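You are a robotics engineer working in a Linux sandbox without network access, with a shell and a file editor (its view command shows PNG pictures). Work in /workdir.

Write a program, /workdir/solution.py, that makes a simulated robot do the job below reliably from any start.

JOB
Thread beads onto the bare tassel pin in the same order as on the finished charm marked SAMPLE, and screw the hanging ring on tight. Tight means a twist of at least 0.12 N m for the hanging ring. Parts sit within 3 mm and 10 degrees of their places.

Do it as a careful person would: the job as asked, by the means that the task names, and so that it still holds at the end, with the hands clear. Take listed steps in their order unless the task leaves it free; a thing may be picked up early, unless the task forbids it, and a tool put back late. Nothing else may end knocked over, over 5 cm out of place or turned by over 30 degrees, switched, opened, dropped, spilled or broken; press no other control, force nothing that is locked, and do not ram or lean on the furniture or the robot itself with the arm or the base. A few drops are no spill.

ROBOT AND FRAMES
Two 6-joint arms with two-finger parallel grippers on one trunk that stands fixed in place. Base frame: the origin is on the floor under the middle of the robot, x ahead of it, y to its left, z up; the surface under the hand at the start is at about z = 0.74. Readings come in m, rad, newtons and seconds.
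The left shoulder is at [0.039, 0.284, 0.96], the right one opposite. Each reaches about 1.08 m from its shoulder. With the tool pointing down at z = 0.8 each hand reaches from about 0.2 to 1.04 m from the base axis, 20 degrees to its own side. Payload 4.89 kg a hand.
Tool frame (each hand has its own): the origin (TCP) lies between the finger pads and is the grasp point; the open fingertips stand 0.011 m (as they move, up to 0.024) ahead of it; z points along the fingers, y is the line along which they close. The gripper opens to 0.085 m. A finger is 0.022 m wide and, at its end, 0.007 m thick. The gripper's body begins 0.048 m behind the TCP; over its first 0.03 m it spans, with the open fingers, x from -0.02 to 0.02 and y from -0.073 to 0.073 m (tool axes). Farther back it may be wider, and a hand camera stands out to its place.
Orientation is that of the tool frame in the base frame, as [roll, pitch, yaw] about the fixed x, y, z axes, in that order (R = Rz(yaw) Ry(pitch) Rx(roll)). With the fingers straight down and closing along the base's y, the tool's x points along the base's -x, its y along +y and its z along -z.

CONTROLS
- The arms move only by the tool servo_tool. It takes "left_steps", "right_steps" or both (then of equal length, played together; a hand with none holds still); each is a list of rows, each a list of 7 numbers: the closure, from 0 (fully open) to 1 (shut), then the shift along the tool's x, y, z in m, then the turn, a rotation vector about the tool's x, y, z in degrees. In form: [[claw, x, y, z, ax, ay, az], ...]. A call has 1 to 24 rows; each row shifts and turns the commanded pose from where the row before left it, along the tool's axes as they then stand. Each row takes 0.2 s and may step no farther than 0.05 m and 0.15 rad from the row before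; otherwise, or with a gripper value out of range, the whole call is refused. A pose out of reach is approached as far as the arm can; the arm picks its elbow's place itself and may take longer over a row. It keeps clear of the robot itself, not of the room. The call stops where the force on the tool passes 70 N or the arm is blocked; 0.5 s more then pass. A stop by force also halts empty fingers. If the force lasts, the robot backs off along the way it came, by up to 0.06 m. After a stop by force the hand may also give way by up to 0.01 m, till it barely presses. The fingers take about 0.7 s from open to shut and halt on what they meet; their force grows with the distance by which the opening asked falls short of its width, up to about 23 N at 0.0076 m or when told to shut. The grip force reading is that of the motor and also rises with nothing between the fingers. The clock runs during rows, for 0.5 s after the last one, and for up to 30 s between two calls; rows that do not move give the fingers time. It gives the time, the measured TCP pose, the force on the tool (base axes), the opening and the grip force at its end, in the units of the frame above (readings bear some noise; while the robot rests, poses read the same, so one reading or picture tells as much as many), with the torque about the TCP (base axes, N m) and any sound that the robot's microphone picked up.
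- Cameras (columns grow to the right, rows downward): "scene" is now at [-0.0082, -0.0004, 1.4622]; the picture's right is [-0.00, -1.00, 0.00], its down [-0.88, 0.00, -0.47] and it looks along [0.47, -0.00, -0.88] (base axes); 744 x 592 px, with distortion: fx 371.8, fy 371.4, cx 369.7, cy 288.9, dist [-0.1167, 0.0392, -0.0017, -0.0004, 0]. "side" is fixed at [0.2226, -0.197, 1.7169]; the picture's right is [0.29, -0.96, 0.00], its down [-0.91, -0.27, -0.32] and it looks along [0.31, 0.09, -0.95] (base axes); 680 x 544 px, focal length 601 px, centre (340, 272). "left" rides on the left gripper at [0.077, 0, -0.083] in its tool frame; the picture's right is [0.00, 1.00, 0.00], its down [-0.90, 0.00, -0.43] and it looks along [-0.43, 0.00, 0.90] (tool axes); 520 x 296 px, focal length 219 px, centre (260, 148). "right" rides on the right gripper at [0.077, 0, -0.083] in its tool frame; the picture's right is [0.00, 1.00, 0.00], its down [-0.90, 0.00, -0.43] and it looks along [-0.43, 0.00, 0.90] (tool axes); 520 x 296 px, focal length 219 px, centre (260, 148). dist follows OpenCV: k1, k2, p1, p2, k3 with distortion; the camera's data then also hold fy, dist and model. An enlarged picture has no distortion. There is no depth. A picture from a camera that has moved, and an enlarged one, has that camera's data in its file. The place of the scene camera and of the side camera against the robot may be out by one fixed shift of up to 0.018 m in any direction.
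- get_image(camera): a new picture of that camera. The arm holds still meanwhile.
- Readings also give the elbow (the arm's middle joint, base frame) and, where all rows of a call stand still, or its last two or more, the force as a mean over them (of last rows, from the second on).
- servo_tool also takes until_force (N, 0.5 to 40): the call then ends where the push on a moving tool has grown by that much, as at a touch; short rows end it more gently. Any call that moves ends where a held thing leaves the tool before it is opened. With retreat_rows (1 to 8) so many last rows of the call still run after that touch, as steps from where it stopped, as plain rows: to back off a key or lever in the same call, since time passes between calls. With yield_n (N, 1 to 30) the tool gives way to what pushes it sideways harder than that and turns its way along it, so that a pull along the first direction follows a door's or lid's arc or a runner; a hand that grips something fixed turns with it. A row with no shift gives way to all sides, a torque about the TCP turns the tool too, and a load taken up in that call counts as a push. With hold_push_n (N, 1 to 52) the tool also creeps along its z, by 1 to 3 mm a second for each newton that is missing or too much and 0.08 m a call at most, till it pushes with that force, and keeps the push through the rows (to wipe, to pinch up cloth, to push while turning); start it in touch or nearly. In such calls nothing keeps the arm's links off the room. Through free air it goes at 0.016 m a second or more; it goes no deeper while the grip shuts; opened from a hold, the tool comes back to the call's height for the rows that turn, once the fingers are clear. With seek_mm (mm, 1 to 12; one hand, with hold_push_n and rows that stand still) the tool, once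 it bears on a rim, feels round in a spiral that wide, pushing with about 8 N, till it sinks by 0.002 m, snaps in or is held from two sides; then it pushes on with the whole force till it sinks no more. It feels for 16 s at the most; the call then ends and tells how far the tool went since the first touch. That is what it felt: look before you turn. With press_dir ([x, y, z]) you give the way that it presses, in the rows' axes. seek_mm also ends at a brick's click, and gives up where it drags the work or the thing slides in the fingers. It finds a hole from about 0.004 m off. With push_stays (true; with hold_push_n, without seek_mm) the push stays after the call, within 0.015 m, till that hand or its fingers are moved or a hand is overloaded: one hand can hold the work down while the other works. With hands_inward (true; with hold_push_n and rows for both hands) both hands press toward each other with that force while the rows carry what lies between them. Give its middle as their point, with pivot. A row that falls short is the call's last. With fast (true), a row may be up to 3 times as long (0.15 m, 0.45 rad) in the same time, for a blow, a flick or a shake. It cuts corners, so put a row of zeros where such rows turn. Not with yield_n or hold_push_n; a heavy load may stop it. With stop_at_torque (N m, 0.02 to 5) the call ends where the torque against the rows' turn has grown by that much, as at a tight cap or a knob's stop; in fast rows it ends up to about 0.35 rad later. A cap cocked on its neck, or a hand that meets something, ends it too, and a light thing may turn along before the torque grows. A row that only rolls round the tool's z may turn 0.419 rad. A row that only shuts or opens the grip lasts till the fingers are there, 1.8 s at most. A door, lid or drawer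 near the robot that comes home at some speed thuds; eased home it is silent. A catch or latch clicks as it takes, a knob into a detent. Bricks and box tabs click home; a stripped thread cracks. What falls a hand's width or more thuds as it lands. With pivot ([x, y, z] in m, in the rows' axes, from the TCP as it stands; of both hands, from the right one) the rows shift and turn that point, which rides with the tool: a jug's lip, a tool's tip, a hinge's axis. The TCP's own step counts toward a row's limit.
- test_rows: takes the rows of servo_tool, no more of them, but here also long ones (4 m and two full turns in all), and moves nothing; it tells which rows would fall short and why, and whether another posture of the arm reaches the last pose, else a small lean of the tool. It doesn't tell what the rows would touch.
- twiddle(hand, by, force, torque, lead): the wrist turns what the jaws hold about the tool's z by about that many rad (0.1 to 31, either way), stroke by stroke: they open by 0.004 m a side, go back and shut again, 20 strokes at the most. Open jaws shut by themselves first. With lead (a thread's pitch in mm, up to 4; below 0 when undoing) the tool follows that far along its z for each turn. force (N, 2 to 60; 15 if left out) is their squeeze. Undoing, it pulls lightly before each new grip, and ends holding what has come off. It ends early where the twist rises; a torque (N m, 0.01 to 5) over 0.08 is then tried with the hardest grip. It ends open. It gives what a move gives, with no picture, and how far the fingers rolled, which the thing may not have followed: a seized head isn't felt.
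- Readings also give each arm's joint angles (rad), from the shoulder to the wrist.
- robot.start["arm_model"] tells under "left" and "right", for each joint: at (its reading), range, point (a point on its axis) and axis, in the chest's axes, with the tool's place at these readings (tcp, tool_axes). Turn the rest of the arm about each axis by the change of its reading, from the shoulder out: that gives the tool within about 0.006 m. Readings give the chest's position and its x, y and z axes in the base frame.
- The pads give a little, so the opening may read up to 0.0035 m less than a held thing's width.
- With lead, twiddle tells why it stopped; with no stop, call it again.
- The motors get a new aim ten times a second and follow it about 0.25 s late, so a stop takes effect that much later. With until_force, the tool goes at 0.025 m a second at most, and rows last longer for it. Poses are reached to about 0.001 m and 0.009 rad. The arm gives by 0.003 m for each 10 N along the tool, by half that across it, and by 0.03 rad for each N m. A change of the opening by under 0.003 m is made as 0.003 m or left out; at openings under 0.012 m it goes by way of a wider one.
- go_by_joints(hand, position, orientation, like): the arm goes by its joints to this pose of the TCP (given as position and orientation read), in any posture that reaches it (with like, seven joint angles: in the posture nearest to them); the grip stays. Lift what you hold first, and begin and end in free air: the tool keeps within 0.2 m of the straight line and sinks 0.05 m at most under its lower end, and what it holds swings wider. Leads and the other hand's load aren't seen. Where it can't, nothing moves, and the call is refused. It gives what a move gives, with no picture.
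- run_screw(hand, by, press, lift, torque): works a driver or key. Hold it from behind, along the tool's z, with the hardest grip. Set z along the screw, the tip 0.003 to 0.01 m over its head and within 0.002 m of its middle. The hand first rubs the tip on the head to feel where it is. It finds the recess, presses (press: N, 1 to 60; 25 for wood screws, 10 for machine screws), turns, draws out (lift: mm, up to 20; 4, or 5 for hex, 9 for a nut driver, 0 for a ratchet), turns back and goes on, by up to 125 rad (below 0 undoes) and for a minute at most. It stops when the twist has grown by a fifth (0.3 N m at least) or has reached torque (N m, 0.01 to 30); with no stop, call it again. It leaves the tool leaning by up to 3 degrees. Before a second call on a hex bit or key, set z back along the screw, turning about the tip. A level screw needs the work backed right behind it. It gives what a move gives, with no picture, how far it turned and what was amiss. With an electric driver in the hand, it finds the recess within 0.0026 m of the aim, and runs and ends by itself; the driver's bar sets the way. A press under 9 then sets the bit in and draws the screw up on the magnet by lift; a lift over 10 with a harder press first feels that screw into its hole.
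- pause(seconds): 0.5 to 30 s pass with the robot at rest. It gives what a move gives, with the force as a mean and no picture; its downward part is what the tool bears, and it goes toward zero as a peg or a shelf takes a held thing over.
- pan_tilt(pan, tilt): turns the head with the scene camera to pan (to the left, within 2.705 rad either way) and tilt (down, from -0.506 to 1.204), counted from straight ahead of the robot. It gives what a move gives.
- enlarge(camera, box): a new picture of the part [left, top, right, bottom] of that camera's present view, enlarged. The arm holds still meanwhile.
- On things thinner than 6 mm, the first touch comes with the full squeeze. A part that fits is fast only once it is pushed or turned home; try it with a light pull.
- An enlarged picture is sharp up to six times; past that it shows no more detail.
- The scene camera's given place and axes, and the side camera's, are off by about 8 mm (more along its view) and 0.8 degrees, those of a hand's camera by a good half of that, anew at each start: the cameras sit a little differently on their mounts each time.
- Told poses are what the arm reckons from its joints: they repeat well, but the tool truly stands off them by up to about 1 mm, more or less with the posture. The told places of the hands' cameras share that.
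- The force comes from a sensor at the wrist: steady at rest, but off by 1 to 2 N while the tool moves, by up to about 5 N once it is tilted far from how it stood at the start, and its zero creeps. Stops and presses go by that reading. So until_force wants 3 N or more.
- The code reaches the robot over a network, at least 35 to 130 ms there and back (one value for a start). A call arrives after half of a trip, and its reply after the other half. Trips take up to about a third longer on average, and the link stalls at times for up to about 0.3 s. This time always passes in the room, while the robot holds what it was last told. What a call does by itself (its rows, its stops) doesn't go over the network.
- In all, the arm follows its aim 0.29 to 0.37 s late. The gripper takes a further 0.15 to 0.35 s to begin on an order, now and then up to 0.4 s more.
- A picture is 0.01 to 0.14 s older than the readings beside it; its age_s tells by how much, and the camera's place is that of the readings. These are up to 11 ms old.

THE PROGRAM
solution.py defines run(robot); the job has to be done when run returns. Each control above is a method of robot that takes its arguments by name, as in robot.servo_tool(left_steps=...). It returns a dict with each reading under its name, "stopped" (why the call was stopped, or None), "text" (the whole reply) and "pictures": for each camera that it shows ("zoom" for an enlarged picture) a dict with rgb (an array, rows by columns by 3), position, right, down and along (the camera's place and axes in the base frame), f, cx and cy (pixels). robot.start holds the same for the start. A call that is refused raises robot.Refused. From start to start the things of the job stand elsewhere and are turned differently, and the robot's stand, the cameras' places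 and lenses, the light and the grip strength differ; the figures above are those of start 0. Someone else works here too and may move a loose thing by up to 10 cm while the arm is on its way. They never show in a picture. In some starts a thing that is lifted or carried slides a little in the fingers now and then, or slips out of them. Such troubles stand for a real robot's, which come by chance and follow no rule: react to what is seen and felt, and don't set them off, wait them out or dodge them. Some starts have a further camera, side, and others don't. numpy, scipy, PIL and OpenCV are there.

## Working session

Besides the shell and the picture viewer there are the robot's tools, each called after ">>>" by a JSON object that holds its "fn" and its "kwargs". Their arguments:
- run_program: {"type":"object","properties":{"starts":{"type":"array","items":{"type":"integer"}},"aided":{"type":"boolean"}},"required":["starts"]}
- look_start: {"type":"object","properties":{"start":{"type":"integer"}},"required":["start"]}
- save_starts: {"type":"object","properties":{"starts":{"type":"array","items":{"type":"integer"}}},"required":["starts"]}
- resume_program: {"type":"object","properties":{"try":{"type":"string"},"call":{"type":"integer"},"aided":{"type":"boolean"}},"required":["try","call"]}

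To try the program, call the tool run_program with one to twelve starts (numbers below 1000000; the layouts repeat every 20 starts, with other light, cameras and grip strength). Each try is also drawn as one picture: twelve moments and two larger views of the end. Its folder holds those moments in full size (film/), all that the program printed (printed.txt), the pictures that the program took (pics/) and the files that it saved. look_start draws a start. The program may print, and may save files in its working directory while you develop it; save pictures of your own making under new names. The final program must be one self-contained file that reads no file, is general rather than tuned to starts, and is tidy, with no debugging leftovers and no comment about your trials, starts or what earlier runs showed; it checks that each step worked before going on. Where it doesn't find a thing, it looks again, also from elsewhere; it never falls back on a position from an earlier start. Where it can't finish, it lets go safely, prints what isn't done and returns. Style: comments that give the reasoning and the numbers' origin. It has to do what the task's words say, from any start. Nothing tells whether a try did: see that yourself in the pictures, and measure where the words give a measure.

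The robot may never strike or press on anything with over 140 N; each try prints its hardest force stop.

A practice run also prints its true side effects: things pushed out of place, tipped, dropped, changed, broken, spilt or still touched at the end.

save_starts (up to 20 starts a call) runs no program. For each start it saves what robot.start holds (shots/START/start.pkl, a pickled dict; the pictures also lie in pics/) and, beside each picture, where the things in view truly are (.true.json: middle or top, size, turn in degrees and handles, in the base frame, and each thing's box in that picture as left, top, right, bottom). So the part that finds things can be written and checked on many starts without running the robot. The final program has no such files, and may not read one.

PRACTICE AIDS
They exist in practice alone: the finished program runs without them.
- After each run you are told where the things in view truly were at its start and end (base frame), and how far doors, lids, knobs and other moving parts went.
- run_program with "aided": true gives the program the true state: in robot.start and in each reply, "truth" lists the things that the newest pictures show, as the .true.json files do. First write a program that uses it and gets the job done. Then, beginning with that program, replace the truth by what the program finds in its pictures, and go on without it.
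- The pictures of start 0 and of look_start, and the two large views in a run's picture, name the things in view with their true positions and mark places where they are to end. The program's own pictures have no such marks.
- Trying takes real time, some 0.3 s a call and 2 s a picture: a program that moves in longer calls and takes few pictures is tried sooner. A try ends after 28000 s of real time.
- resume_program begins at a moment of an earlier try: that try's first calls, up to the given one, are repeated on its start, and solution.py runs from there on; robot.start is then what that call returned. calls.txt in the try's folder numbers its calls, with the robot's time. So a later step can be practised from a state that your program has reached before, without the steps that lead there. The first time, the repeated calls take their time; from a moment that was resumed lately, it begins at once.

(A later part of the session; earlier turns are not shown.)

```bash
cd /workdir; cat dev/parts/50_scene* dev/parts/60_grips*
```

```text
# ---------------------------------------------------------------- looking round

class Scene:
    """What is known of the workplace, and the looks and free moves that find it out."""

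    PARK = np.array([0, -0.45, 1.35, 0.2, 0, 0])    # a posture high up and drawn back, facing the desk

    def __init__(self, robot):
        self.arms = [Arm(robot, name) for name in ("left", "right")]
        self.ground = [DESK_TOP]    # what things lie on, which the fingertips may come close to
        self.walls = list(TRUNK)
        self.stands = []
        self.charms = []            # what stands on them: the sample, then the pin with its beads
        self.things = []            # loose beads and the ring
        self.pin = self.sample = self.board = None      # poses
        self.cells = self.unseen = None                 # places on the free desk; which are to search

    def obstacles(self, but=None):
        """Everything that stands on the ground."""
        loose = [block for thing in self.things if thing is not but for block in thing.blocks()]
        return self.walls + self.stands + self.charms + loose

    def floor(self, place):
        """The height of the ground at a place."""
        on_board = self.board and (np.abs((place - self.board[0]) @ self.board[1])[:2] < BOARD[1, :2]).all()
        return DESK + (BOARD[1, 2] if on_board else 0)

    def other(self, arm):
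        return self.arms[arm is self.arms[0]]

    def move(self, arm, pose):
        """Take an arm to a pose through free air. Tells whether there was a way."""
        path = arm.route(self.ground + self.obstacles() + self.other(arm).blocks(), pose)
        if path is None or not arm.able(path):
            return False
        arm.follow(path)
        return True

    def parked(self, arm):
        return length(arm.p - arm.skeleton(self.PARK)[0]) < 0.01

    def park(self, arm, change=0):
        if np.any(change) or not self.parked(arm):
            if not self.move(arm, arm.skeleton(self.PARK + change)[:2]):
                raise Trouble(f"the {arm.name} arm has no clear way back")

    def go(self, arm, pose):
        """The same as move, after the other arm has made room."""
        self.park(self.other(arm))
        return self.move(arm, pose)

    def look(self, target, distance, toward):
        """Bring a hand's camera to see a point, and give that arm; None if neither can."""
        blocks = self.ground + self.obstacles()
        options = [option for arm in self.arms for option in arm.vantages(blocks, target, distance, toward)]
        options.sort(key=lambda option: option[0] + 0.5 * self.parked(option[1]))
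        clear = (option for option in options if in_sight(self.stands + self.charms, option[3], target))
        return next((arm for _, arm, pose, _ in islice(clear, 12) if self.go(arm, pose)), None)

    def explore(self):
        """Calibrate the cameras and find the stands from high up, where nothing is in the way.
        What fails is tried again with the arms swung and the hands tipped."""
        views, stands = [], []
        for swung, tipped in ((0, 0), (0, 0.4), (0.4, 0.3), (-0.4, 0.3), (0, -0.3)):
            for arm in self.arms:
                self.park(arm, np.array([swung, 0, 0, tipped, 0, 0]))
            for arm in self.arms:
                if arm.mount is not CAMERA or arm.calibrate():
                    halves = CAMERA[0] + GAZE + np.outer((-0.58, 0.58), Y)
                    views += [arm.view(arm.p + arm.R @ half, 2) for half in halves]
            if len(stands) < 2:
                self.add_stands(views, stands)
            if len(stands) == 2 and all(arm.mount is not CAMERA for arm in self.arms):
                self.set_stands(*(pose for _, pose in sorted(stands, key=lambda stand: stand[0])))
                return views
        raise Trouble("the stands were not found, or a camera could not be calibrated")

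    def add_stands(self, views, stands):
        """Follow up red tassels by close-ups, till there are two stands: (card's lightness, pose)."""
        x, y = grid(np.arange(0.25, 1.15, 0.004), np.arange(-0.8, 0.8, 0.004))
        for t, R in hunt(views, STAND_PROBES, np.c_[x, y, np.full_like(x, DESK)], np.zeros(1), 8):
            for arm in self.arms:
                if len(stands) == 2 or any(length(t - pose[0]) < 0.08 for _, pose in stands):
                    break
                view = arm.view(t + 0.06 * Z, 6)
                place, S, score = settle(view, stand_outline, t, R, 0.02, 90)
                if score > 0.42:    # stands match 0.4 to 0.7, other things under 0.35
                    S = S if dot(S[:, 0], place) > 0 else S @ turn(np.pi * Z)
                    card = place + (LABEL.mean(0) * (1, 1, 0.7) + lattice(2 * MM, 0.008 * X, 0.035 * Y)) @ S.T
                    light = np.percentile(tint(pick(view.rgb, view.project(card)))[:, 2], 80)
                    stands.append((light - ground_light(view), (place, S)))

    def set_stands(self, pin, sample):
        """Note the stands, and with them the room. The sample's is the one with the white card."""
        self.pin, self.sample = pin, sample
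        self.walls = TRUNK + [Block(*pin, low, high, 5 * MM) for low, high in ROOM]
        self.stands = stand_blocks(*pin) + stand_blocks(*sample) + [Block(*sample, *LABEL)]
        self.charms = [Block.rod(sample[0] + FOOT * Z, sample[0] + 0.255 * Z, 0.014),
                       Block.rod(pin[0] + FOOT * Z, pin[0] + TIP * Z, 2 * MM)]
        self.ground = [DESK_TOP] + [Block(*pose, *TABS, 1 * MM) for pose in (pin, sample)]
        x, y = grid(*(np.arange(low + 0.012, high, 0.01) for low, high in FREE.T))
        cells = pin[0] + np.c_[x, y, np.full_like(x, 0.01)] @ pin[1].T
        self.cells = cells[self.open_ground(cells)]
        self.unseen = np.ones(len(self.cells), bool)

    def open_ground(self, places):
        """Whether a loose thing could lie at these places."""
        flat = ((places - self.pin[0]) @ self.pin[1])[..., :2]
        inside = ((flat > FREE[0] + 0.01) & (flat < FREE[1])).all(-1)
        return inside & (nearest(self.stands + self.ground[1:3], places - 0.008 * Z) > 0.004)

    def fronts(self, stand):
        """Look at what is on a stand, from the front and then from either side: the arm each time."""
        for side in (0, -0.7, 0.7, -1.5, 1.5):
            arm = self.look(stand[0] + stand[1] @ (-0.03, 0, 0.18), 0.3, stand[1] @ (-1, side, 0.7))
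            if arm:
                yield arm

    def refit(self, arm, stand):
        """A stand's pose as an arm sees it from close by, or None."""
        t, R, score = settle(arm.view(stand[0] + 0.06 * Z, 2.5), stand_outline, *stand, 0.01)
        return (t, R) if score > 0.35 else None

    def find_board(self, views):
        """Find the bead board, since what lies on it stands higher and its edge is in the way."""
        while True:
            t, R = hunt(views, BOARD_PROBES, self.cells[::2] - 0.01 * Z, np.arange(0, 90, 6) * DEG, 1)[0]
            arm = self.look(t, 0.42, Z)
            if arm:
                t, R, score = settle(arm.view(t, 1.8), board_outline, t, R, 0.02)
                if score > 0.55:
                    self.board = t, R
                    self.ground.append(Block(t, R, *BOARD + [(-MM, -MM, 0), (MM, MM, 0)]))
                    self.forget()
                    self.scan(arm, t, 1.8)
                    return
            if not self.unseen.any():
                return
            views = views + self.search(Z)

    def scan(self, arm, target, zoom):
        """Bring the list of loose things up to date from a picture, with a close-up of each change."""
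        view = arm.view(target, zoom)

        def shows(places):
            """Seen from more than 45 degrees aside, a bead no longer makes a compact spot."""
            return (view.inside(view.project(places), 12) & (unit(view.eye - places)[..., 2] > 0.7)
                    & in_sight(self.stands + self.charms, view.eye, places) & arm.sees((places - arm.p) @ arm.R))

        places = [place for place in spots(view) if self.open_ground(place) and shows(place)]
        for thing in list(self.things):
            if shows(thing.t) and all(length(place - thing.t) > 0.012 for place in places):
                self.things.remove(thing)
                places.append(thing.t)
        for place in places:
            if all(length((place - thing.t)[:2]) > 0.016 for thing in self.things):
                self.add(identify(arm.close_up(place), place, self.floor(place)))
        self.unseen &= ~shows(self.cells)
        return view

    def add(self, thing):
        """Note a thing, in place of any that was thought to be there."""
        if thing:
            self.things = [old for old in self.things if length((old.t - thing.t)[:2]) > 0.012] + [thing]

    def forget(self):
        self.things, self.unseen[:] = [], True

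    def search(self, toward, near=None):
        """Scan the part of the desk with the most unseen ground, the more so near a place."""
        cells = self.cells[self.unseen]
        some = cells[::1 + len(cells) // 300]
        gain = (length(some[:, None] - cells) < 0.14).sum(1) * 1.0
        if near is not None:
            gain /= 1 + (length(some - near) / 0.15) ** 2
        target = some[gain.argmax()]
        self.unseen &= length(self.cells - target) > 0.03
        arm = self.look(target, 0.42, toward)
        return [self.scan(arm, target, 2)] if arm else []

    def find(self, kind, near=None):
        """The things of a kind. If none is known, the desk is searched from above, and then
        all over again from other sides."""
        for x, y in ((0, 0), (-0.5, 0), (0, -0.5), (0, 0.5)):
            while self.unseen.any() and not any(thing.kind is kind for thing in self.things):
                self.search(self.pin[1] @ (x, y, 1), near)
            found = [thing for thing in self.things if thing.kind is kind]
            if found:
                return found
            self.forget()
        raise Hopeless(f"no {kind.name} was found on the desk")


# ---------------------------------------------------------------- choosing a grip

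SPREAD = 12 * MM    # the fingers open this much wider than the thing
APPROACH = 0.045    # they stop this far before it for a last look
TOUCH = 4           # N that count as a touch; the moving sensor is off by up to 2 N


def grips(thing, ground):
    """Ways to take a thing: poses, and how far its middle lies inside the pads' edges.

    The fingers close level and square to its axis; the ring is taken by its cap with the loop
    edge-on. The tool may lean about the line of closing. It goes as deep as the ground lets
    it, which for a leaning tool and a flat bead leaves just the pads' lower corner."""
    width, axis = thing.kind.width, thing.R[:, 2]
    upright_ring = thing.kind is RING and axis[2] > 0.99
    across = thing.R[:, 1] if upright_ring else np.cross(Z, axis) if abs(axis[2]) < 0.99 else X
    yaw, pitch = grid(np.arctan2(across[1], across[0]) + np.arange(0, 360, 15) * DEG, np.arange(-60, 61, 10) * DEG)
    y = heading(yaw)
    z = turn(pitch[:, None] * y) @ -Z
    R = np.stack([np.cross(y, z), y, z], -1)[np.abs(y @ across) > 0.95 if upright_ring else np.abs(y @ axis) < 0.1]

    aside, depth = grid(np.array([0, -3, 3, -6, 6, -8, 8]) * MM, np.array([8, 6, 4.9, 4.2, 3.4, 3, 2.5, 2]) * MM)
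    p = thing.t - np.c_[aside, 0 * aside, fingertip(width) - depth] @ R.swapaxes(1, 2)
    out = width / 2 + np.array([0, SPREAD / 2, SPREAD / 2 + 7.5 * MM])
    tips = np.stack(grid(np.linspace(-0.011, 0.011, 9), np.r_[out, -out], [fingertip(width)]), -1)
    clear = nearest(ground, p[:, :, None] + (tips @ R.swapaxes(1, 2))[:, None]).min(2) > 0.9 * MM
    hold = clear * (np.minimum(depth, 0.011 - np.abs(aside)) - 0.01 * np.abs(aside))
    best, some = hold.argmax(1), clear.any(1)
    return p[np.arange(len(p)), best][some], R[some], hold.max(1)[some]


def in_hand(thing, p, R):
    """A thing in the frame of a tool pose. A bead may go on either way up, so the end that
    faces the camera is called its top."""
    t, S = (thing.t - p) @ R, R.T @ thing.R
    if thing.kind is not RING and dot(S[:, 2], CAMERA[0] - t) < 0:
        S = S @ turn(np.pi * X)
    return Thing(thing.kind, t, S)


def all_round(R):
    """An orientation turned about the vertical, clockwise in steps of 15 degrees."""
    return turn(np.outer(np.arange(0, 360, 15) * DEG, -Z)) @ R


def uprights(held):
    """The tool orientations that hold a thing upright."""
    return all_round(turn(np.pi * Y) @ swing(held.R[:, 2], -Z))


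def backed(pose, distance=APPROACH):
    """A tool pose drawn back along its fingers."""
    p, R = pose
    return p - distance * R[..., 2], R


def awkwardness(arm, scene, thing, p, R, hold):
    """A cost for each grip, infinite where it can't be done. Each term is about 1 where it
    starts to matter: little room, a lean, a slight hold, a long way, and a camera that would see
    the thing edge-on and so misjudge where it is over the pin."""
    width, obstacles = thing.kind.width, scene.obstacles(but=thing)
    room = np.min([arm.room(obstacles, *backed((p, R), distance), width + SPREAD)
                   for distance in np.linspace(0, APPROACH, 5)], 0)
    able = (room > 2 * MM) & (arm.room(scene.ground, p, R, width) > 0.5 * MM)
    lean = np.arccos(np.clip(-R[:, 2, 2], -1, 1))
    sight = np.arccos(np.abs(unit(p + R @ CAMERA[0] - thing.t) @ thing.R[:, 2]))
    cost = (np.maximum(0.012 - room, 0) / 0.004 + lean / (20 * DEG) + np.maximum(0.004 - hold, 0) / 0.002
            + np.maximum(sight - 55 * DEG, 0) / (10 * DEG) + 0.4 * arm.travel(p, R) + 0.4 * scene.parked(arm))
    return np.where(able, cost, np.inf)
```

```bash
cd /workdir; cat dev/parts/70_job*
```

```text
# ---------------------------------------------------------------- the job

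HOVER = 0.028       # a bead this far over the tip doesn't hide it from the camera
PITCH = 1 * MM      # of the pin's thread
TIGHT = 0.2         # N m aimed at: well over the 0.12 asked for, and the sensor's noise is 0.01


class Job:
    def __init__(self, robot):
        self.scene = Scene(robot)
        self.order = None       # the sample's beads from the bottom up
        self.count = 0          # how many of them are on the pin
        self.ring_tight = False
        self.tip = None         # the pin's tip; the pin is loose in its socket, so it wanders
        self.lost = None        # where something last went missing
        self.failed = []        # grips that did not work

    # ------------------------------------------------------------ the whole

    def do(self):
        scene = self.scene
        views = scene.explore()
        self.study_pin()
        self.study_sample()
        scene.find_board(views)
        while self.count < len(self.order):
            self.persist(self.thread_bead)
            if self.count == len(self.order):
                self.recount()
        self.persist(self.fit_ring)

    def persist(self, step):
        """Try a step till it works, putting things in order after each mishap."""
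        for tries_left in reversed(range(8)):
            try:
                return step()
            except Trouble as trouble:
                if isinstance(trouble, Hopeless) or not tries_left:
                    raise
                print(f"Trying again: {trouble}.")
                self.let_go()

    def let_go(self):
        """Put down whatever is held."""
        for arm in self.scene.arms:
            if arm.held:
                self.set_down(arm)

    def undone(self):
        if self.order is None:
            return ["reading the sample", "threading the beads", "screwing on the ring"]
        beads = [f"threading the {kind.name} bead" for kind in self.order[self.count:]]
        return beads + ["screwing the ring tight"] * (not self.ring_tight)

    # ------------------------------------------------------------ the stands

    def study_pin(self):
        scene = self.scene
        for arm in scene.fronts(scene.pin):
            pose = scene.refit(arm, scene.pin)
            if pose:
                self.tip, score = find_tip(arm.close_up(pose[0] + TIP * Z), pose[0] + TIP * Z, TIP - FOOT, 0.006)
                if score > 0.5:
                    return scene.set_stands(pose, scene.sample)
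        raise Trouble("the bare pin was not found on its stand")

    def readings(self, stand):
        """The beads on a stand, as read from one side after another, with its pose as seen."""
        for arm in self.scene.fronts(stand):
            pose = self.scene.refit(arm, stand)
            if pose:
                yield read_stack(arm.view(pose[0] + 0.18 * Z, 2.5), pose[0] + FOOT * Z), pose

    def study_sample(self):
        """Read the order. It is believed when two sides agree and the beads fill the pin."""
        earlier = []
        for stack, pose in self.readings(self.scene.sample):
            if stack in earlier and FOOT + sum(kind.height for kind in stack) > TIP - 0.012:
                self.order = stack
                print("The sample, from the bottom:", ", ".join(kind.name for kind in stack))
                return self.scene.set_stands(self.scene.pin, pose)
            earlier.append(stack)
        raise Trouble("the sample could not be read")

    def recount(self):
        """Read the pin from the side. A reading that differs from the count needs a second one."""
        earlier = [self.order[:self.count]]
        for stack, _ in self.readings(self.scene.pin):
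            if stack in earlier and stack == self.order[:len(stack)]:
                return self.set_count(len(stack))
            earlier.append(stack)
        raise Hopeless("the beads on the pin do not match the sample")

    @property
    def top(self):
        """The height on which the next bead comes to rest."""
        return DESK + FOOT + sum(kind.height for kind in self.order[:self.count])

    def set_count(self, count):
        """Note how many beads are on the pin, and shape that obstacle to suit."""
        self.count, foot = count, np.r_[self.tip[:2], DESK + FOOT]
        charm = [Block.rod(foot, self.tip, 2 * MM)]
        for kind in self.order[:count]:
            charm.append(Block(foot, np.eye(3), (-kind.width / 2, -kind.width / 2, 0),
                               (kind.width / 2, kind.width / 2, kind.height)))
            foot = foot + kind.height * Z
        self.scene.charms[1:] = charm

    # ------------------------------------------------------------ picking up and putting down

    def pin_turns(self, arm, held):
        """The orientations in which an arm can put a held thing on the pin, the best first.
        For the ring the tool has to point down and be free to turn by 225 degrees."""
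        R, scene = uprights(held), self.scene
        p = self.tip + held.kind.height / 2 * Z - R @ held.t
        blocks = scene.walls + scene.stands + scene.charms[:1]
        room = np.min([arm.room(blocks, p + rise * Z, R, held.kind.width + SPREAD) for rise in (-0.01, HOVER)], 0)
        if held.kind is RING:
            room = np.min([np.roll(room, -steps) for steps in range(16)], 0) * (R[:, 2, 2] < -np.cos(15 * DEG))
        cost = arm.travel(p, R) + np.maximum(0.04 - room, 0) / 0.01
        return [R[i] for i in np.argsort(cost) if room[i] > 0.01]

    def plans(self, things, arms):
        """Ways to pick up one of some things, the best first: (thing, arm, grip). Grips that
        don't lead to the pin come last; they serve to move the thing to a better place."""
        options, detours = [], []
        for thing in things:
            p, R, hold = grips(thing, self.scene.ground)
            for arm in arms if len(p) else ():
                cost = awkwardness(arm, self.scene, thing, p, R, hold)
                for q, S in self.failed:
                    cost += 2 * ((length(p - q) < 0.01) & (angle(S.T @ R) < 25 * DEG))
                options += [(cost[i], thing, arm, (p[i], R[i])) for i in np.flatnonzero(np.isfinite(cost))]
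        for _, thing, arm, grip in sorted(options, key=lambda option: option[0]):
            if self.pin_turns(arm, in_hand(thing, *grip)):
                yield thing, arm, grip
            else:
                detours.append((thing, arm, grip))
        yield from detours

    def reach_for(self, kind):
        """Bring an open hand just before a thing of a kind, and settle the grip by a close look.
        The thing may have been moved meanwhile, and so may its neighbours."""
        scene = self.scene
        plans = self.plans(scene.find(kind, self.lost), scene.arms)
        for _ in range(3):
            for thing, arm, grip in islice(plans, 12):
                if abs(arm.gap - kind.width - SPREAD) > 0.002:
                    arm.fingers(kind.width + SPREAD)
                if scene.go(arm, backed(grip)):
                    break
            else:
                scene.forget()
                raise Trouble(f"the {kind.name} can't be reached")
            scene.scan(arm, thing.t, 1)
            seen = identify(arm.close_up(thing.t), thing.t, scene.floor(thing.t))
            scene.things = [other for other in scene.things if length(other.t - thing.t) > 0.012]
            scene.add(seen)
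            if not seen or seen.kind is not kind:
                self.lost, scene.unseen[:] = thing.t, True
                raise Trouble(f"the {kind.name} is no longer where it was")
            for _, _, (p, R) in islice(self.plans([seen], [arm]), 1):
                if length(p - grip[0]) < 0.01 and angle(R.T @ grip[1]) < 20 * DEG:
                    return seen, arm, (p, R)
            plans = self.plans([seen], scene.arms)
        raise Trouble(f"no steady grip was found for the {kind.name}")

    def pick_up(self, kind):
        """Lift a thing of a kind, and give the arm that holds it."""
        thing, arm, grip = self.reach_for(kind)
        self.failed.append(grip)    # till it has proved itself
        arm.straight(*backed(grip))
        if not arm.straight(*backed(grip, 0.008), step=0.005, until_force=TOUCH):
            arm.straight(*grip, step=0.002, until_force=TOUCH)
        there = length(arm.p - grip[0]) < 0.0025
        if there:
            arm.fingers(0)
        # The pads give, so the gap reads up to 3.5 mm less than the width.
        if not there or not -0.004 < arm.gap - kind.width < 0.002:
            arm.fingers(kind.width + SPREAD)
            arm.straight(*backed(grip), step=0.01)
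            raise Trouble(f"the fingers {'missed' if there else 'touched something before'} the {kind.name}")
        self.scene.things.remove(thing)
        arm.held, arm.attitude = in_hand(thing, *arm.pose), arm.R
        with self.carrying(arm):
            arm.straight(*backed(grip), step=0.008)
            self.inspect(arm)
        self.failed.pop()
        return arm

    @contextmanager
    def carrying(self, arm):
        """Note where a thing went missing, if it does. Over the pin it may have fallen onto it."""
        try:
            yield
        except Slipped:
            arm.held, self.lost, self.scene.unseen[:] = None, arm.p * (1, 1, 0) + DESK * Z, True
            arm.fingers(SPREAD)
            arm.straight(arm.p + max(min(self.tip[2] + 0.05 - arm.p[2], 0.12), 0) * Z * self.over_pin(arm))
            if self.over_pin(arm):
                self.recount()
            raise

    def over_pin(self, arm):
        return length((arm.p - self.tip)[:2]) < 0.03

    def inspect(self, arm):
        """See where the held thing sits in the fingers."""
        kind = arm.held.kind
        if arm.gap < 0.5 * kind.width:
            raise Slipped(f"the {kind.name} is no longer in the fingers")
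        view = arm.view(arm.p + arm.R @ arm.held.balls()[0].mean(0), 2 if kind is RING else 3)
        held, score = find_held(view.within(*arm.pose), arm.held, arm.gap)
        if score < 0.4:
            raise Trouble(f"the {kind.name} can't be made out in the fingers")
        arm.held = held

    def set_down(self, arm):
        """Put the held thing on free desk before the pin: upright, or else as it was found."""
        scene, held = self.scene, arm.held
        free = nearest(scene.obstacles() + scene.ground[1:], scene.cells)
        cost = length(scene.cells - scene.pin[0] + 0.12 * scene.pin[1][:, 0]) + 10 * np.maximum(0.05 - free, 0)
        with self.carrying(arm):
            for R in (uprights(held), all_round(arm.attitude)):
                height = 2 * MM - (held.kind.cloud @ (R[0] @ held.R)[2]).min()
                for place in scene.cells[np.argsort(cost)[:200:8]]:
                    p = np.r_[place[:2], DESK + height] - R @ held.t
                    able = ((arm.room(scene.obstacles(), p, R, held.kind.width + SPREAD) > 0.01)
                            & (arm.room(scene.ground, p, R) > 0))
                    best = np.argmin(np.where(able, arm.travel(p, R), np.inf))
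                    if able[best] and scene.go(arm, (p[best] + APPROACH * Z, R[best])):
                        arm.straight(p[best] + 0.005 * Z, step=0.01)
                        arm.straight(p[best] - 0.004 * Z, step=0.001, until_force=TOUCH)
                        scene.add(Thing(held.kind, arm.p + arm.R @ held.t, arm.R @ held.R))
                        arm.held = None
                        arm.fingers(held.kind.width + SPREAD)
                        return arm.straight(p[best] + APPROACH * Z, step=0.01)
        raise Hopeless(f"there is no place to put down the {held.kind.name}")

    # ------------------------------------------------------------ threading

    def sight_pin(self, arm):
        """Carry the held thing over the pin, or as far beside it as it takes to see the tip at a
        slant. The same camera then measures both, so that its own errors cancel."""
        shifts = lattice(0.01, 0.08 * X, 0.08 * Y)
        shifts = shifts[np.argsort(length(shifts))]
        for R in self.pin_turns(arm, arm.held)[:16:3]:
            p = self.tip + (HOVER + arm.held.kind.height / 2) * Z + shifts - R @ arm.held.t
            good = arm.sees((self.tip - p) @ R) & (unit(p + R @ CAMERA[0] - self.tip)[:, 2] < np.cos(20 * DEG))
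            if good.any() and self.scene.go(arm, (p[good.argmax()], R)):
                tip, score = find_tip(arm.view(self.tip, 5), self.tip, self.tip[2] - self.top, 0.006)
                if score > 0.4:
                    self.tip = tip
                    return self.set_count(self.count)
        raise Trouble(f"the {arm.held.kind.name} can't be brought to the pin as it is held")

    def line_up(self, arm):
        """Hold the thing upright 8 mm over the tip. It may slide in the fingers at any time, so
        the last word goes to a picture taken there."""
        for _ in range(5):
            R = swing(arm.R @ arm.held.R[:, 2], Z) @ arm.R
            middle = self.tip + (0.008 + arm.held.kind.height / 2) * Z
            arm.straight(middle - R @ arm.held.t, R, step=0.01)
            self.inspect(arm)
            if length((arm.p + arm.R @ arm.held.t - middle)[:2]) < 0.7 * MM and (arm.R @ arm.held.R)[2, 2] > 0.998:
                return
        raise Trouble(f"the {arm.held.kind.name} would not line up with the pin")

    def entered(self, arm):
        """How far the held thing's underside is below the tip."""
        return self.tip[2] - (arm.p + arm.R @ arm.held.t)[2] + arm.held.kind.height / 2

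    def put_on(self, arm, depth, enough):
        """Lower the held thing over the tip by up to a depth. If it meets the tip before it has
        gone on far enough, lift it and measure afresh."""
        for _ in range(3):
            self.sight_pin(arm)
            self.line_up(arm)
            arm.straight(arm.p - (depth - self.entered(arm)) * Z, step=0.0015, until_force=TOUCH)
            if self.entered(arm) > enough:
                return
            arm.straight(arm.p + (HOVER + self.entered(arm)) * Z, step=0.01)
        raise Trouble(f"the {arm.held.kind.name} would not go over the tip")

    def thread_bead(self):
        """Put on the next bead, and lead it down as far as the hand can go before letting it slide."""
        scene, kind = self.scene, self.order[self.count]
        arm = self.pick_up(kind)
        with self.carrying(arm):
            self.put_on(arm, 0.008, 0.005)
            down = arm.p - np.outer(np.arange(0, self.tip[2] - self.top - self.entered(arm) - MM, MM), Z)
            turns = np.broadcast_to(arm.R, (len(down), 3, 3))
            room = np.min([arm.room(scene.obstacles(), down, turns, gap) for gap in (kind.width, kind.width + SPREAD)], 0)
            clear = np.r_[room[1:] > 1.5 * MM, False].argmin()
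            if clear:
                arm.straight(down[clear], step=0.005, until_force=TOUCH)
        above = arm.p + (HOVER + self.entered(arm)) * Z
        arm.held = None
        arm.fingers(kind.width + SPREAD)
        arm.straight(above, step=0.015)

        place = np.r_[self.tip[:2], self.top + kind.height / 2]
        seen = identify(arm.close_up(place), place, self.top, [kind])
        if seen and length(seen.t - place) < 0.004:
            return self.set_count(self.count + 1)
        before = self.count
        self.set_count(before + 1)
        self.recount()
        if self.count <= before:
            self.lost, scene.unseen[:] = scene.pin[0], True
            raise Trouble(f"the {kind.name} did not stay on the pin")

    # ------------------------------------------------------------ the ring

    def fit_ring(self):
        arm = self.pick_up(RING)
        with self.carrying(arm):
            # The ring comes to rest on the thread 3.4 mm below the tip.
            self.put_on(arm, 0.006, 0.0017)
            self.screw(arm)

    def screw(self, arm):
        """Turn the ring home by half turns, which leave its loop edge-on to the pads. The first is
        made by the cap, the others by the flat of the loop, as the cap slips at 0.12 N m."""
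        axis, offset, start = arm.p + arm.R @ arm.held.t, arm.held.t, arm.R
        zero, turned = arm.torque[2], 0

        def roll():
            """The hand's turn since the start, from -45 to 315 degrees."""
            x = arm.R @ start.T @ X
            return (np.pi / 4 - np.arctan2(x[1], x[0])) % (2 * np.pi) - np.pi / 4

        def twist(goal, sink=0.0, **options):
            share = np.linspace(0, 1, 60)[:, None]
            R = turn((roll() + share * (goal - roll())) * -Z) @ start
            p = axis - R @ offset
            p[:, 2] = arm.p[2] - share[:, 0] * sink
            return arm.follow((p, R), spin=0.135, **options)

        for stroke in range(14):
            begun = roll()
            # The hand follows the thread, and at first pushes with about 3 N so that it takes.
            if twist(np.pi, PITCH / 2 + (stroke == 0) * MM, stop_at_torque=0.06):
                while roll() < np.pi + 35 * DEG and not self.ring_tight:
                    twist(roll() + 3 * DEG)
                    self.ring_tight = arm.torque[2] - zero > TIGHT
            turned += roll() - begun
            arm.held = None
            arm.fingers(2 * (RING.LOOP + RING.WIRE) + SPREAD)
            if self.ring_tight:
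                break
            if stroke == 0:
                arm.straight(arm.p + 0.017 * Z, step=0.01)    # the fingertips from the cap to the loop
            twist(roll() - np.pi)
            zero = arm.torque[2]
            arm.fingers(0)
        arm.fingers(2 * (RING.LOOP + RING.WIRE) + SPREAD)
        arm.straight(arm.p + 0.05 * Z, step=0.01)
        self.scene.charms.append(Block.rod(self.tip, self.tip + 0.02 * Z, 0.012))
        print(f"The ring was turned {turned / 2 / np.pi:.1f} times.")
        if not self.ring_tight:
            raise Hopeless("the ring does not get tight")


def run(robot):
    job = Job(robot)
    try:
        job.do()
    except (Trouble, robot.Refused) as trouble:
        print(f"Stopped: {trouble}.")
    for step in (job.let_go, *(partial(job.scene.park, arm) for arm in job.scene.arms)):
        try:
            step()
        except (Trouble, robot.Refused) as trouble:
            print(f"While clearing the hands: {trouble}.")
    print("Not done: " + "; ".join(job.undone()) + "." if job.undone() else "Done.")
```

```bash
cd /workdir; cat dev/trace.py; echo ------; cat dev/build.py; echo -----
```

```text
# ================================================================ DEV TRACE
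import pickle, time
np.set_printoptions(precision=1, suppress=True, linewidth=200)
LOG = []; STATE = {}
def _mm(v): return np.round(np.asarray(v) * 1000, 1).tolist()
def _true(kind, near):
    T = [t for t in STATE.get('truth') or [] if t['name'].startswith(kind)]
    return min(T, key=lambda t: length(np.array(t['centre']) - near)) if T else None
def _err(thing, t=None, R=None):
    t = thing.t if t is None else t; R = thing.R if R is None else R
    T = _true(thing.kind.name, t)
    s = f"tilt {np.degrees(np.arccos(min(1, abs(R[2, 2])))):.0f}"
    if not T: return s
    c = t + R[:, 2] * (0.0112 if thing.kind is RING else 0)
    return s + f"/{T.get('tilt')} err {_mm(c - T['centre'])}"
def say(*a):
    LOG.append(dict(tag='say', text=' '.join(map(str, a)), n=STATE['n']))
    open('trace.txt', 'a').write(f"[{STATE['n']} t={STATE.get('time', 0):.0f}] " + ' '.join(map(str, a)) + '\n')
class Spy:
    def __init__(self, robot): self._r = robot; self.start = robot.start; self.Refused = robot.Refused
    def __getattr__(self, name):
        def call(**kw):
            r = getattr(self._r, name)(**kw); STATE['n'] += 1
            if r.get('truth'): STATE['truth'] = r['truth']
            if 'time_s' in r: STATE['time'] = r['time_s']
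            if r.get('stopped'): say('STOP', r['stopped'][:110])
            for l in r['text'].splitlines():
                if 'sound' in l.lower() or 'heard' in l.lower(): say('SOUND', l[:120])
            return r
        return call
def wrap(owner, name, after):
    f = getattr(owner, name) if not isinstance(owner, dict) else owner[name]
    def g(*a, **k):
        try: r = f(*a, **k)
        except Trouble as e:
            if not getattr(e, 'said', 0): say('TROUBLE in', name, repr(e)); e.said = 1
            raise
        after(r, *a, **k); return r
    owner.__setitem__(name, g) if isinstance(owner, dict) else setattr(owner, name, g)
def _view(v, arm, point, zoom):
    LOG.append(dict(tag='view', n=STATE['n'], rgb=cv2.imencode('.png', v.rgb)[1].ravel(), f=v.f, cx=v.centre[0] + .5, cy=v.centre[1] + .5, eye=v.eye, axes=v.axes,
                    hand=arm.name, p=arm.p, R=arm.R, gap=arm.gap, point=point, truth=STATE.get('truth')))
def _drawn(tag, kind, t, R, score, **kw): LOG.append(dict(tag=tag, n=STATE['n'], kind=kind, t=t, R=R, score=score, **kw))
wrap(Arm, 'view', _view)
wrap(Arm, 'calibrate', lambda r, a: say('calibrate', a.name, r, _mm(a.mount[0] - CAMERA[0])))
wrap(Arm, 'able', lambda r, a, p: r or say('UNABLE', a.name, a.posture(p[0][-1], p[1][-1]).round(2).tolist()))
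wrap(Arm, 'route', lambda r, a, b, g: r or say('NO ROUTE', a.name, _mm(a.p), _mm(g[0])))
G = globals()
wrap(G, 'identify', lambda r, v, p, fl, k=None: (say('identify', r and r.kind.name, _mm(p), r and _err(r)), r and _drawn('thing', r.kind.name, r.t, r.R, 0)))
wrap(G, 'settle', lambda r, v, o, *a: say('settle', o.__name__, _mm(r[0]), round(r[2], 2)))
wrap(G, 'find_tip', lambda r, v, g, b, w: (say('tip', _mm(r[0]), 'moved', _mm(r[0] - g)[:2], round(r[1], 2), (_true('tassel pin', g) or {}).get('tilt')), _drawn('tip', None, r[0], np.eye(3), r[1], bare=b)))
wrap(G, 'find_held', lambda r, v, h, g: (say('held', h.kind.name, _mm(r[0].t), 'moved', _mm(r[0].t - h.t), 'turned', Rotation.from_matrix(r[0].R @ h.R.T).as_rotvec(degrees=True), round(r[1], 2)), _drawn('held', h.kind.name, r[0].t, r[0].R, r[1], t0=h.t, R0=h.R)))
wrap(G, 'read_stack', lambda r, v, f: say('stack', [k.name[:5] for k in r]))
wrap(Job, 'inspect', lambda r, j, a: STATE.get('truth') and say('   inspect', _err(a.held, a.p + a.R @ a.held.t, a.R @ a.held.R)))
wrap(Job, 'reach_for', lambda r, j, k: say('== grip', k.name, r[1].name, 'lean', round(np.degrees(np.arcsin(r[2][1][2, 0]))), _mm(in_hand(r[0], *r[2]).t), r[1].posture(*r[2]).round(1).tolist()))
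wrap(Job, 'put_on', lambda r, j, a, *k: say('put_on entered', _mm(j.entered(a)), 'F', a.force))
wrap(Job, 'set_down', lambda r, j, a: say('set down', _mm(a.p)))
wrap(Arm, 'fingers', lambda r, a, o: say('fingers', _mm(o), _mm(a.gap), 'z', _mm(a.p[2]), 'F', a.force, 'Tz', round(a.torque[2], 2)))
for _n in ('thread_bead', 'pick_up', 'screw', 'line_up', 'sight_pin'): wrap(Job, _n, lambda *a: None)
wrap(Arm, 'follow', lambda r, a, p, **k: k.get('spin') == 0.135 and say('   twist', r, 'z', _mm(a.p[2]), 'F', a.force, 'Tz', round(a.torque[2], 2), (_true('hanging', a.p) or {}).get('foot_top_z')))
_run = run
def run(robot):
    STATE.update(n=0, truth=robot.start.get('truth')); LOG.clear(); t0 = time.time()
    try: _run(Spy(robot))
    finally:
        pickle.dump(LOG, open('log.pkl', 'wb')); print('calls', STATE['n'], 'pics', sum(q['tag'] == 'view' for q in LOG), 'real', round(time.time() - t0), 'sim', round(STATE.get('time', 0)))
------
"""no arg: core.py only; 'trace': solution.py with the dev trace; 'final': clean solution.py"""
import glob,sys
src=''.join(open(f).read() for f in sorted(glob.glob('/workdir/dev/parts/*.py')))
open('/workdir/dev/core.py','w').write(src)
if sys.argv[1:]==['final']: open('/workdir/solution.py','w').write(src)
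if sys.argv[1:]==['trace']: open('/workdir/solution.py','w').write(src+open('/workdir/dev/trace.py').read())
-----
```

```bash
cd /workdir; cat dev/t_id.py; echo -----; cat dev/t_plan.py; echo -----; cat dev/t_read.py; echo ----; cat dev/exp_ring.py; echo; cat dev/sets.py
```

```text
import sys; sys.path.insert(0,'/workdir/dev')
from sets import *
from multiprocessing import Pool
close,_=pickle.load(open('/tmp/sets.pkl','rb'))
only=sys.argv[1:] 
def one(i):
    q,T=close[i]
    if q['point'][2]>.78 or (only and not(T and nm(T).startswith(tuple(only)))): return None
    floor=DESK+(.006 if (T and T['foot_top_z'][0]>.743) else 0); place=q['point']
    if T and nm(T)=='hanging ring' and abs(place[2]-.75)>1e-4: place=place+.7*(np.array(T['centre'])-place)
    r=identify(vw(q),place,floor)
    if not T: return r and ('FALSE',q['run'],q['n'],r.kind.name,place.round(3))
    if not r: return 'MISS',q['run'],q['n'],nm(T),T['tilt'],((np.array(T['centre'])-place)*1000).round(0)
    if r.kind.name!=nm(T): return 'WRONG',q['run'],q['n'],nm(T),T['tilt'],r.kind.name
    e=(r.t+r.R[:,2]*.0115*(r.kind is RING)-T['centre'])*1000; tilt=np.degrees(np.arccos(abs(r.R[2,2]).clip(0,1))); tt=min(T['tilt'],180-T['tilt'])
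    if length(e)>3.5 or abs(tilt-tt)>7: return 'OFF',q['run'],q['n'],nm(T),T['tilt'],round(tilt),e.round(1)
    return 'ok',
with Pool(2) as p: R=[r for r in p.map(one,range(len(close)),8) if r]
for r in R:
    if r[0]!='ok': print(*r)
print(sum(r[0]=='ok' for r in R),'ok')
-----
"""plan check with truth: t_plan.py [starts]"""
import sys; sys.path.insert(0,'/workdir/dev')
from rec import *; from common import load, truth
import time
BY={k.name:k for k in KINDS+[RING]}
class Fake:
    def __init__(s,st): s.start=st
def world(s):
    st=load(s); T=truth(s); job=Job(Fake(st)); sc=job.scene
    pin,sm=true_frames(T); sc.set_stands(pin,sm); job.tip=pin[0]+TIP*Z
    job.order=[BY[n] for n in ('gold spacer','red barrel','long amber','black disc','rose quartz','white disc','green jade','gold spacer')]
    extra={3:([0,0,0],0),12:([0,0,0],0)}
    for t in T:
        name=t['name'].replace(' bead','')
        if 'board' in t['name']:
            sc.board=np.r_[t['centre'][:2],DESK],turn(t['yaw']*DEG*Z); sc.ground.append(Block(*sc.board,*BOARD+[(-MM,-MM,0),(MM,MM,0)]))
        if name in BY:
            R=turn(t['yaw']*DEG*Z)@turn(t['tilt']*DEG*(Y if len(sys.argv)<9 else X)); c=np.array(t['centre'])
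            if name=='hanging ring': c=c-R[:,2]*.0112
            if t['tilt']<1: c[2]=(DESK+.006 if t['foot_top_z'][0]>.743 else DESK)+BY[name].height/2
            sc.things.append(Thing(BY[name],c,R))
    for a in sc.arms: a.p,a.R=a.skeleton(sc.PARK)[:2]
    job.set_count(0); return job,T
if __name__=='__main__':
  for s in map(int,sys.argv[1:] or range(20)):
    job,T=world(s); sc=job.scene; row=f'{s:2d} '; t0=time.time()
    for k,kind in enumerate(job.order+[RING]):
        job.set_count(k); got=None
        for i,(thing,arm,grip) in enumerate(islice(job.plans([t for t in sc.things if t.kind is kind],sc.arms),12)):
            arm.gap=kind.width+SPREAD
            if arm.route(sc.ground+sc.obstacles()+sc.other(arm).blocks(),backed(grip)): got=1; break
        if not got: row+=f'| {kind.name[:3]} NONE{np.round([t for t in sc.things if t.kind is kind][0].t[:2],2).tolist()} '; continue
        row+=f"| {kind.name[:3]} {arm.name[0]}{np.degrees(np.arccos(-grip[1][2,2])):.0f}"+('' if job.pin_turns(arm,in_hand(thing,*grip)) else ' DETOUR')+(f' #{i}' if i else '')+' '
        sc.things.remove(thing)
    print(row,f'{time.time()-t0:.0f}s',flush=True)
-----
from data import *
import core
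W={}
for run in RUNS:
    M=cal(run); L=undump(run+'/log.pkl'); T=L[0]['truth']; pin,smp=true_frames(T)
    V={}
    for q in L:
        if 'rgb' in q: V.setdefault(q['tag'],[]).append(worldview(q,M[q['hand']]))
    t,R,s=settle(V['samplestand'][0],stand_outline,*smp,.006); t2,R2,s2=settle(V['sample'][0],stand_outline,*smp,.006)
    core.DBG.clear(); st=read_stack(V['sample'][0],t+FOOT*Z)
    top=[sorted([d for d in core.DBG if d[0]==i],key=lambda d:-d[2])[:2] for i in range(len(st))]
    for a,b in top: W.setdefault(a[1],[]).append(np.r_[a[2],a[3],a[4]])
    print(run[-2:],round(s,2),round(s2,2),((t-smp[0])*1000).round(1)[:2],' '.join(f"{a[1][:3]}{a[2]:.2f}/{b[2]:.2f}" for a,b in top))
    out=[]
    for v,w in zip(V['stand'],V['tip']):
        t,R,s=settle(v,stand_outline,*pin,.006); tip,sc=find_tip(w,t+TIP*Z,.1,.005); core.DBG.clear(); st=read_stack(v,t+FOOT*Z)
        out.append(f"{s:.2f} {((t-pin[0])*1000).round(1)[:2]} tip {sc:.2f} {((tip-pin[0])*1000).round(1)[:2]} bare {len(st)} {max(d[2] for d in core.DBG):.2f}")
    print('     ',' | '.join(out))
for k,a in W.items(): print(k,np.mean(a,0).round(2),np.std(a,0).round(2))
----

def T(r):
    t=[t for t in r.get('truth') or [] if t['name']=='hanging ring']
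    return t and (t[0]['centre'],t[0]['tilt'],t[0]['yaw'],t[0]['foot_top_z'])
class Spy:
    def __init__(s,r): s._r=r; s.start=r.start; s.Refused=r.Refused; s.last={}
    def __getattr__(s,n):
        def call(**k):
            r=getattr(s._r,n)(**k)
            if isinstance(r,dict):
                s.last=r
                if r.get('stopped'): print('STOP',r['stopped'][:80])
                for l in r['text'].splitlines():
                    if 'heard' in l: print(l)
            return r
        return call
def run(robot):
    robot=Spy(robot); arm=Arm(robot,'right'); arm.opening=0
    def show(tag): print(tag,np.round(arm.p*1000,1),'F',arm.force,'Tz',round(arm.torque@arm.R[:,2],3),'gap',arm.gap,T(robot.last))
    show('start')
    tip=np.array([.4381,-.1099,.977]); off=np.array([-.0001,0,.0186+.006])
    R=arm.R@turn(TILT*DEG*Y)
    arm.straight(tip+.006*Z-R@off,R,step=.01); show('over')
    arm.straight(arm.p-.012*Z,step=.0015,until_force=4); show('seated')
    def roll(a,axis,sink=0,**k):
        s=np.linspace(0,1,30)[:,None]; S=turn(s*a*-Z); p=axis+S@(arm.p-axis)-s*sink*Z
        return arm.follow((p,S@arm.R),spin=.135,**k)
    if FIRST:
        for i in range(3): roll(FIRST*DEG/3,tip,.0005); show('turned')
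    arm.fingers(.032); show('open'); robot.pause(seconds=2); show('rest')
    arm.straight(arm.p+.05*Z,step=.01); show('up')
    robot.get_image(camera='right')
    yaw=np.arctan2(arm.R[1,1],arm.R[0,1])-np.pi/2+(FIRST>90)*np.pi
    R=turn(yaw*Z)@turn(np.pi*Y)
    if FIRST>90: roll(-np.pi*.99,arm.p)
    arm.straight(tip+.08*Z,R); arm.straight(tip+.036*Z,step=.01); show('down')
    for i in range(STROKES):
        arm.fingers(0); show('shut')
        roll(np.pi/2,tip,.0005,stop_at_torque=.08); show('  turned')
        roll(np.pi/2-.02,tip,.0005,stop_at_torque=.08); show('  turned')
        arm.fingers(.032); arm.straight(arm.p+.0005*Z); roll(-np.pi+.02,tip); 
    show('end')

"""collect close-ups and in-hand pictures of traced runs: sets.py 'GLOB' ... -> /tmp/sets.pkl"""
import sys; sys.path.insert(0,'/workdir/dev')
from rec import *; import glob
BY={k.name:k for k in KINDS+[RING]}
def nm(t): return t['name'].replace(' bead','')
def collect(globs):
    close,held=[],[]
    for run in sorted(sum((glob.glob('/workdir/runs/'+g) for g in globs),[])):
        try: L=pickle.load(open(run+'/log.pkl','rb'))
        except FileNotFoundError: continue
        q=None
        for e in L:
            if e['tag']=='view': q=e; q['run']=run.split('/')[-1]
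            elif not q or not q.get('truth'): continue
            elif e['tag']=='say' and e['text'].startswith('identify') and e['n']==q['n']:
                T=[t for t in q['truth'] if nm(t) in BY and length((np.array(t['centre'])-q['point'])[:2])<.016 and abs(t['centre'][2]-q['point'][2])<.013]
                T.sort(key=lambda t:length(np.array(t['centre'])-q['point']))
                close.append((q,T[0] if T else None))
            elif e['tag']=='held':
                pos=q['p']+q['R']@np.array([0,0,.02]); T=[t for t in q['truth'] if nm(t)==e['kind']]
                if T: held.append((q,e,min(T,key=lambda t:length(np.array(t['centre'])-pos))))
    return close,held
def vw(q):
    p=dict(q); 
    if p['rgb'].ndim==1: p['rgb']=cv2.imdecode(p['rgb'],1)
    return View(p,q['eye'],q['axes'])
if __name__=='__main__':
    S=collect(sys.argv[1:]); pickle.dump(S,open('/tmp/sets.pkl','wb')); print(len(S[0]),sum(t is not None for _,t in S[0]),len(S[1]))
```

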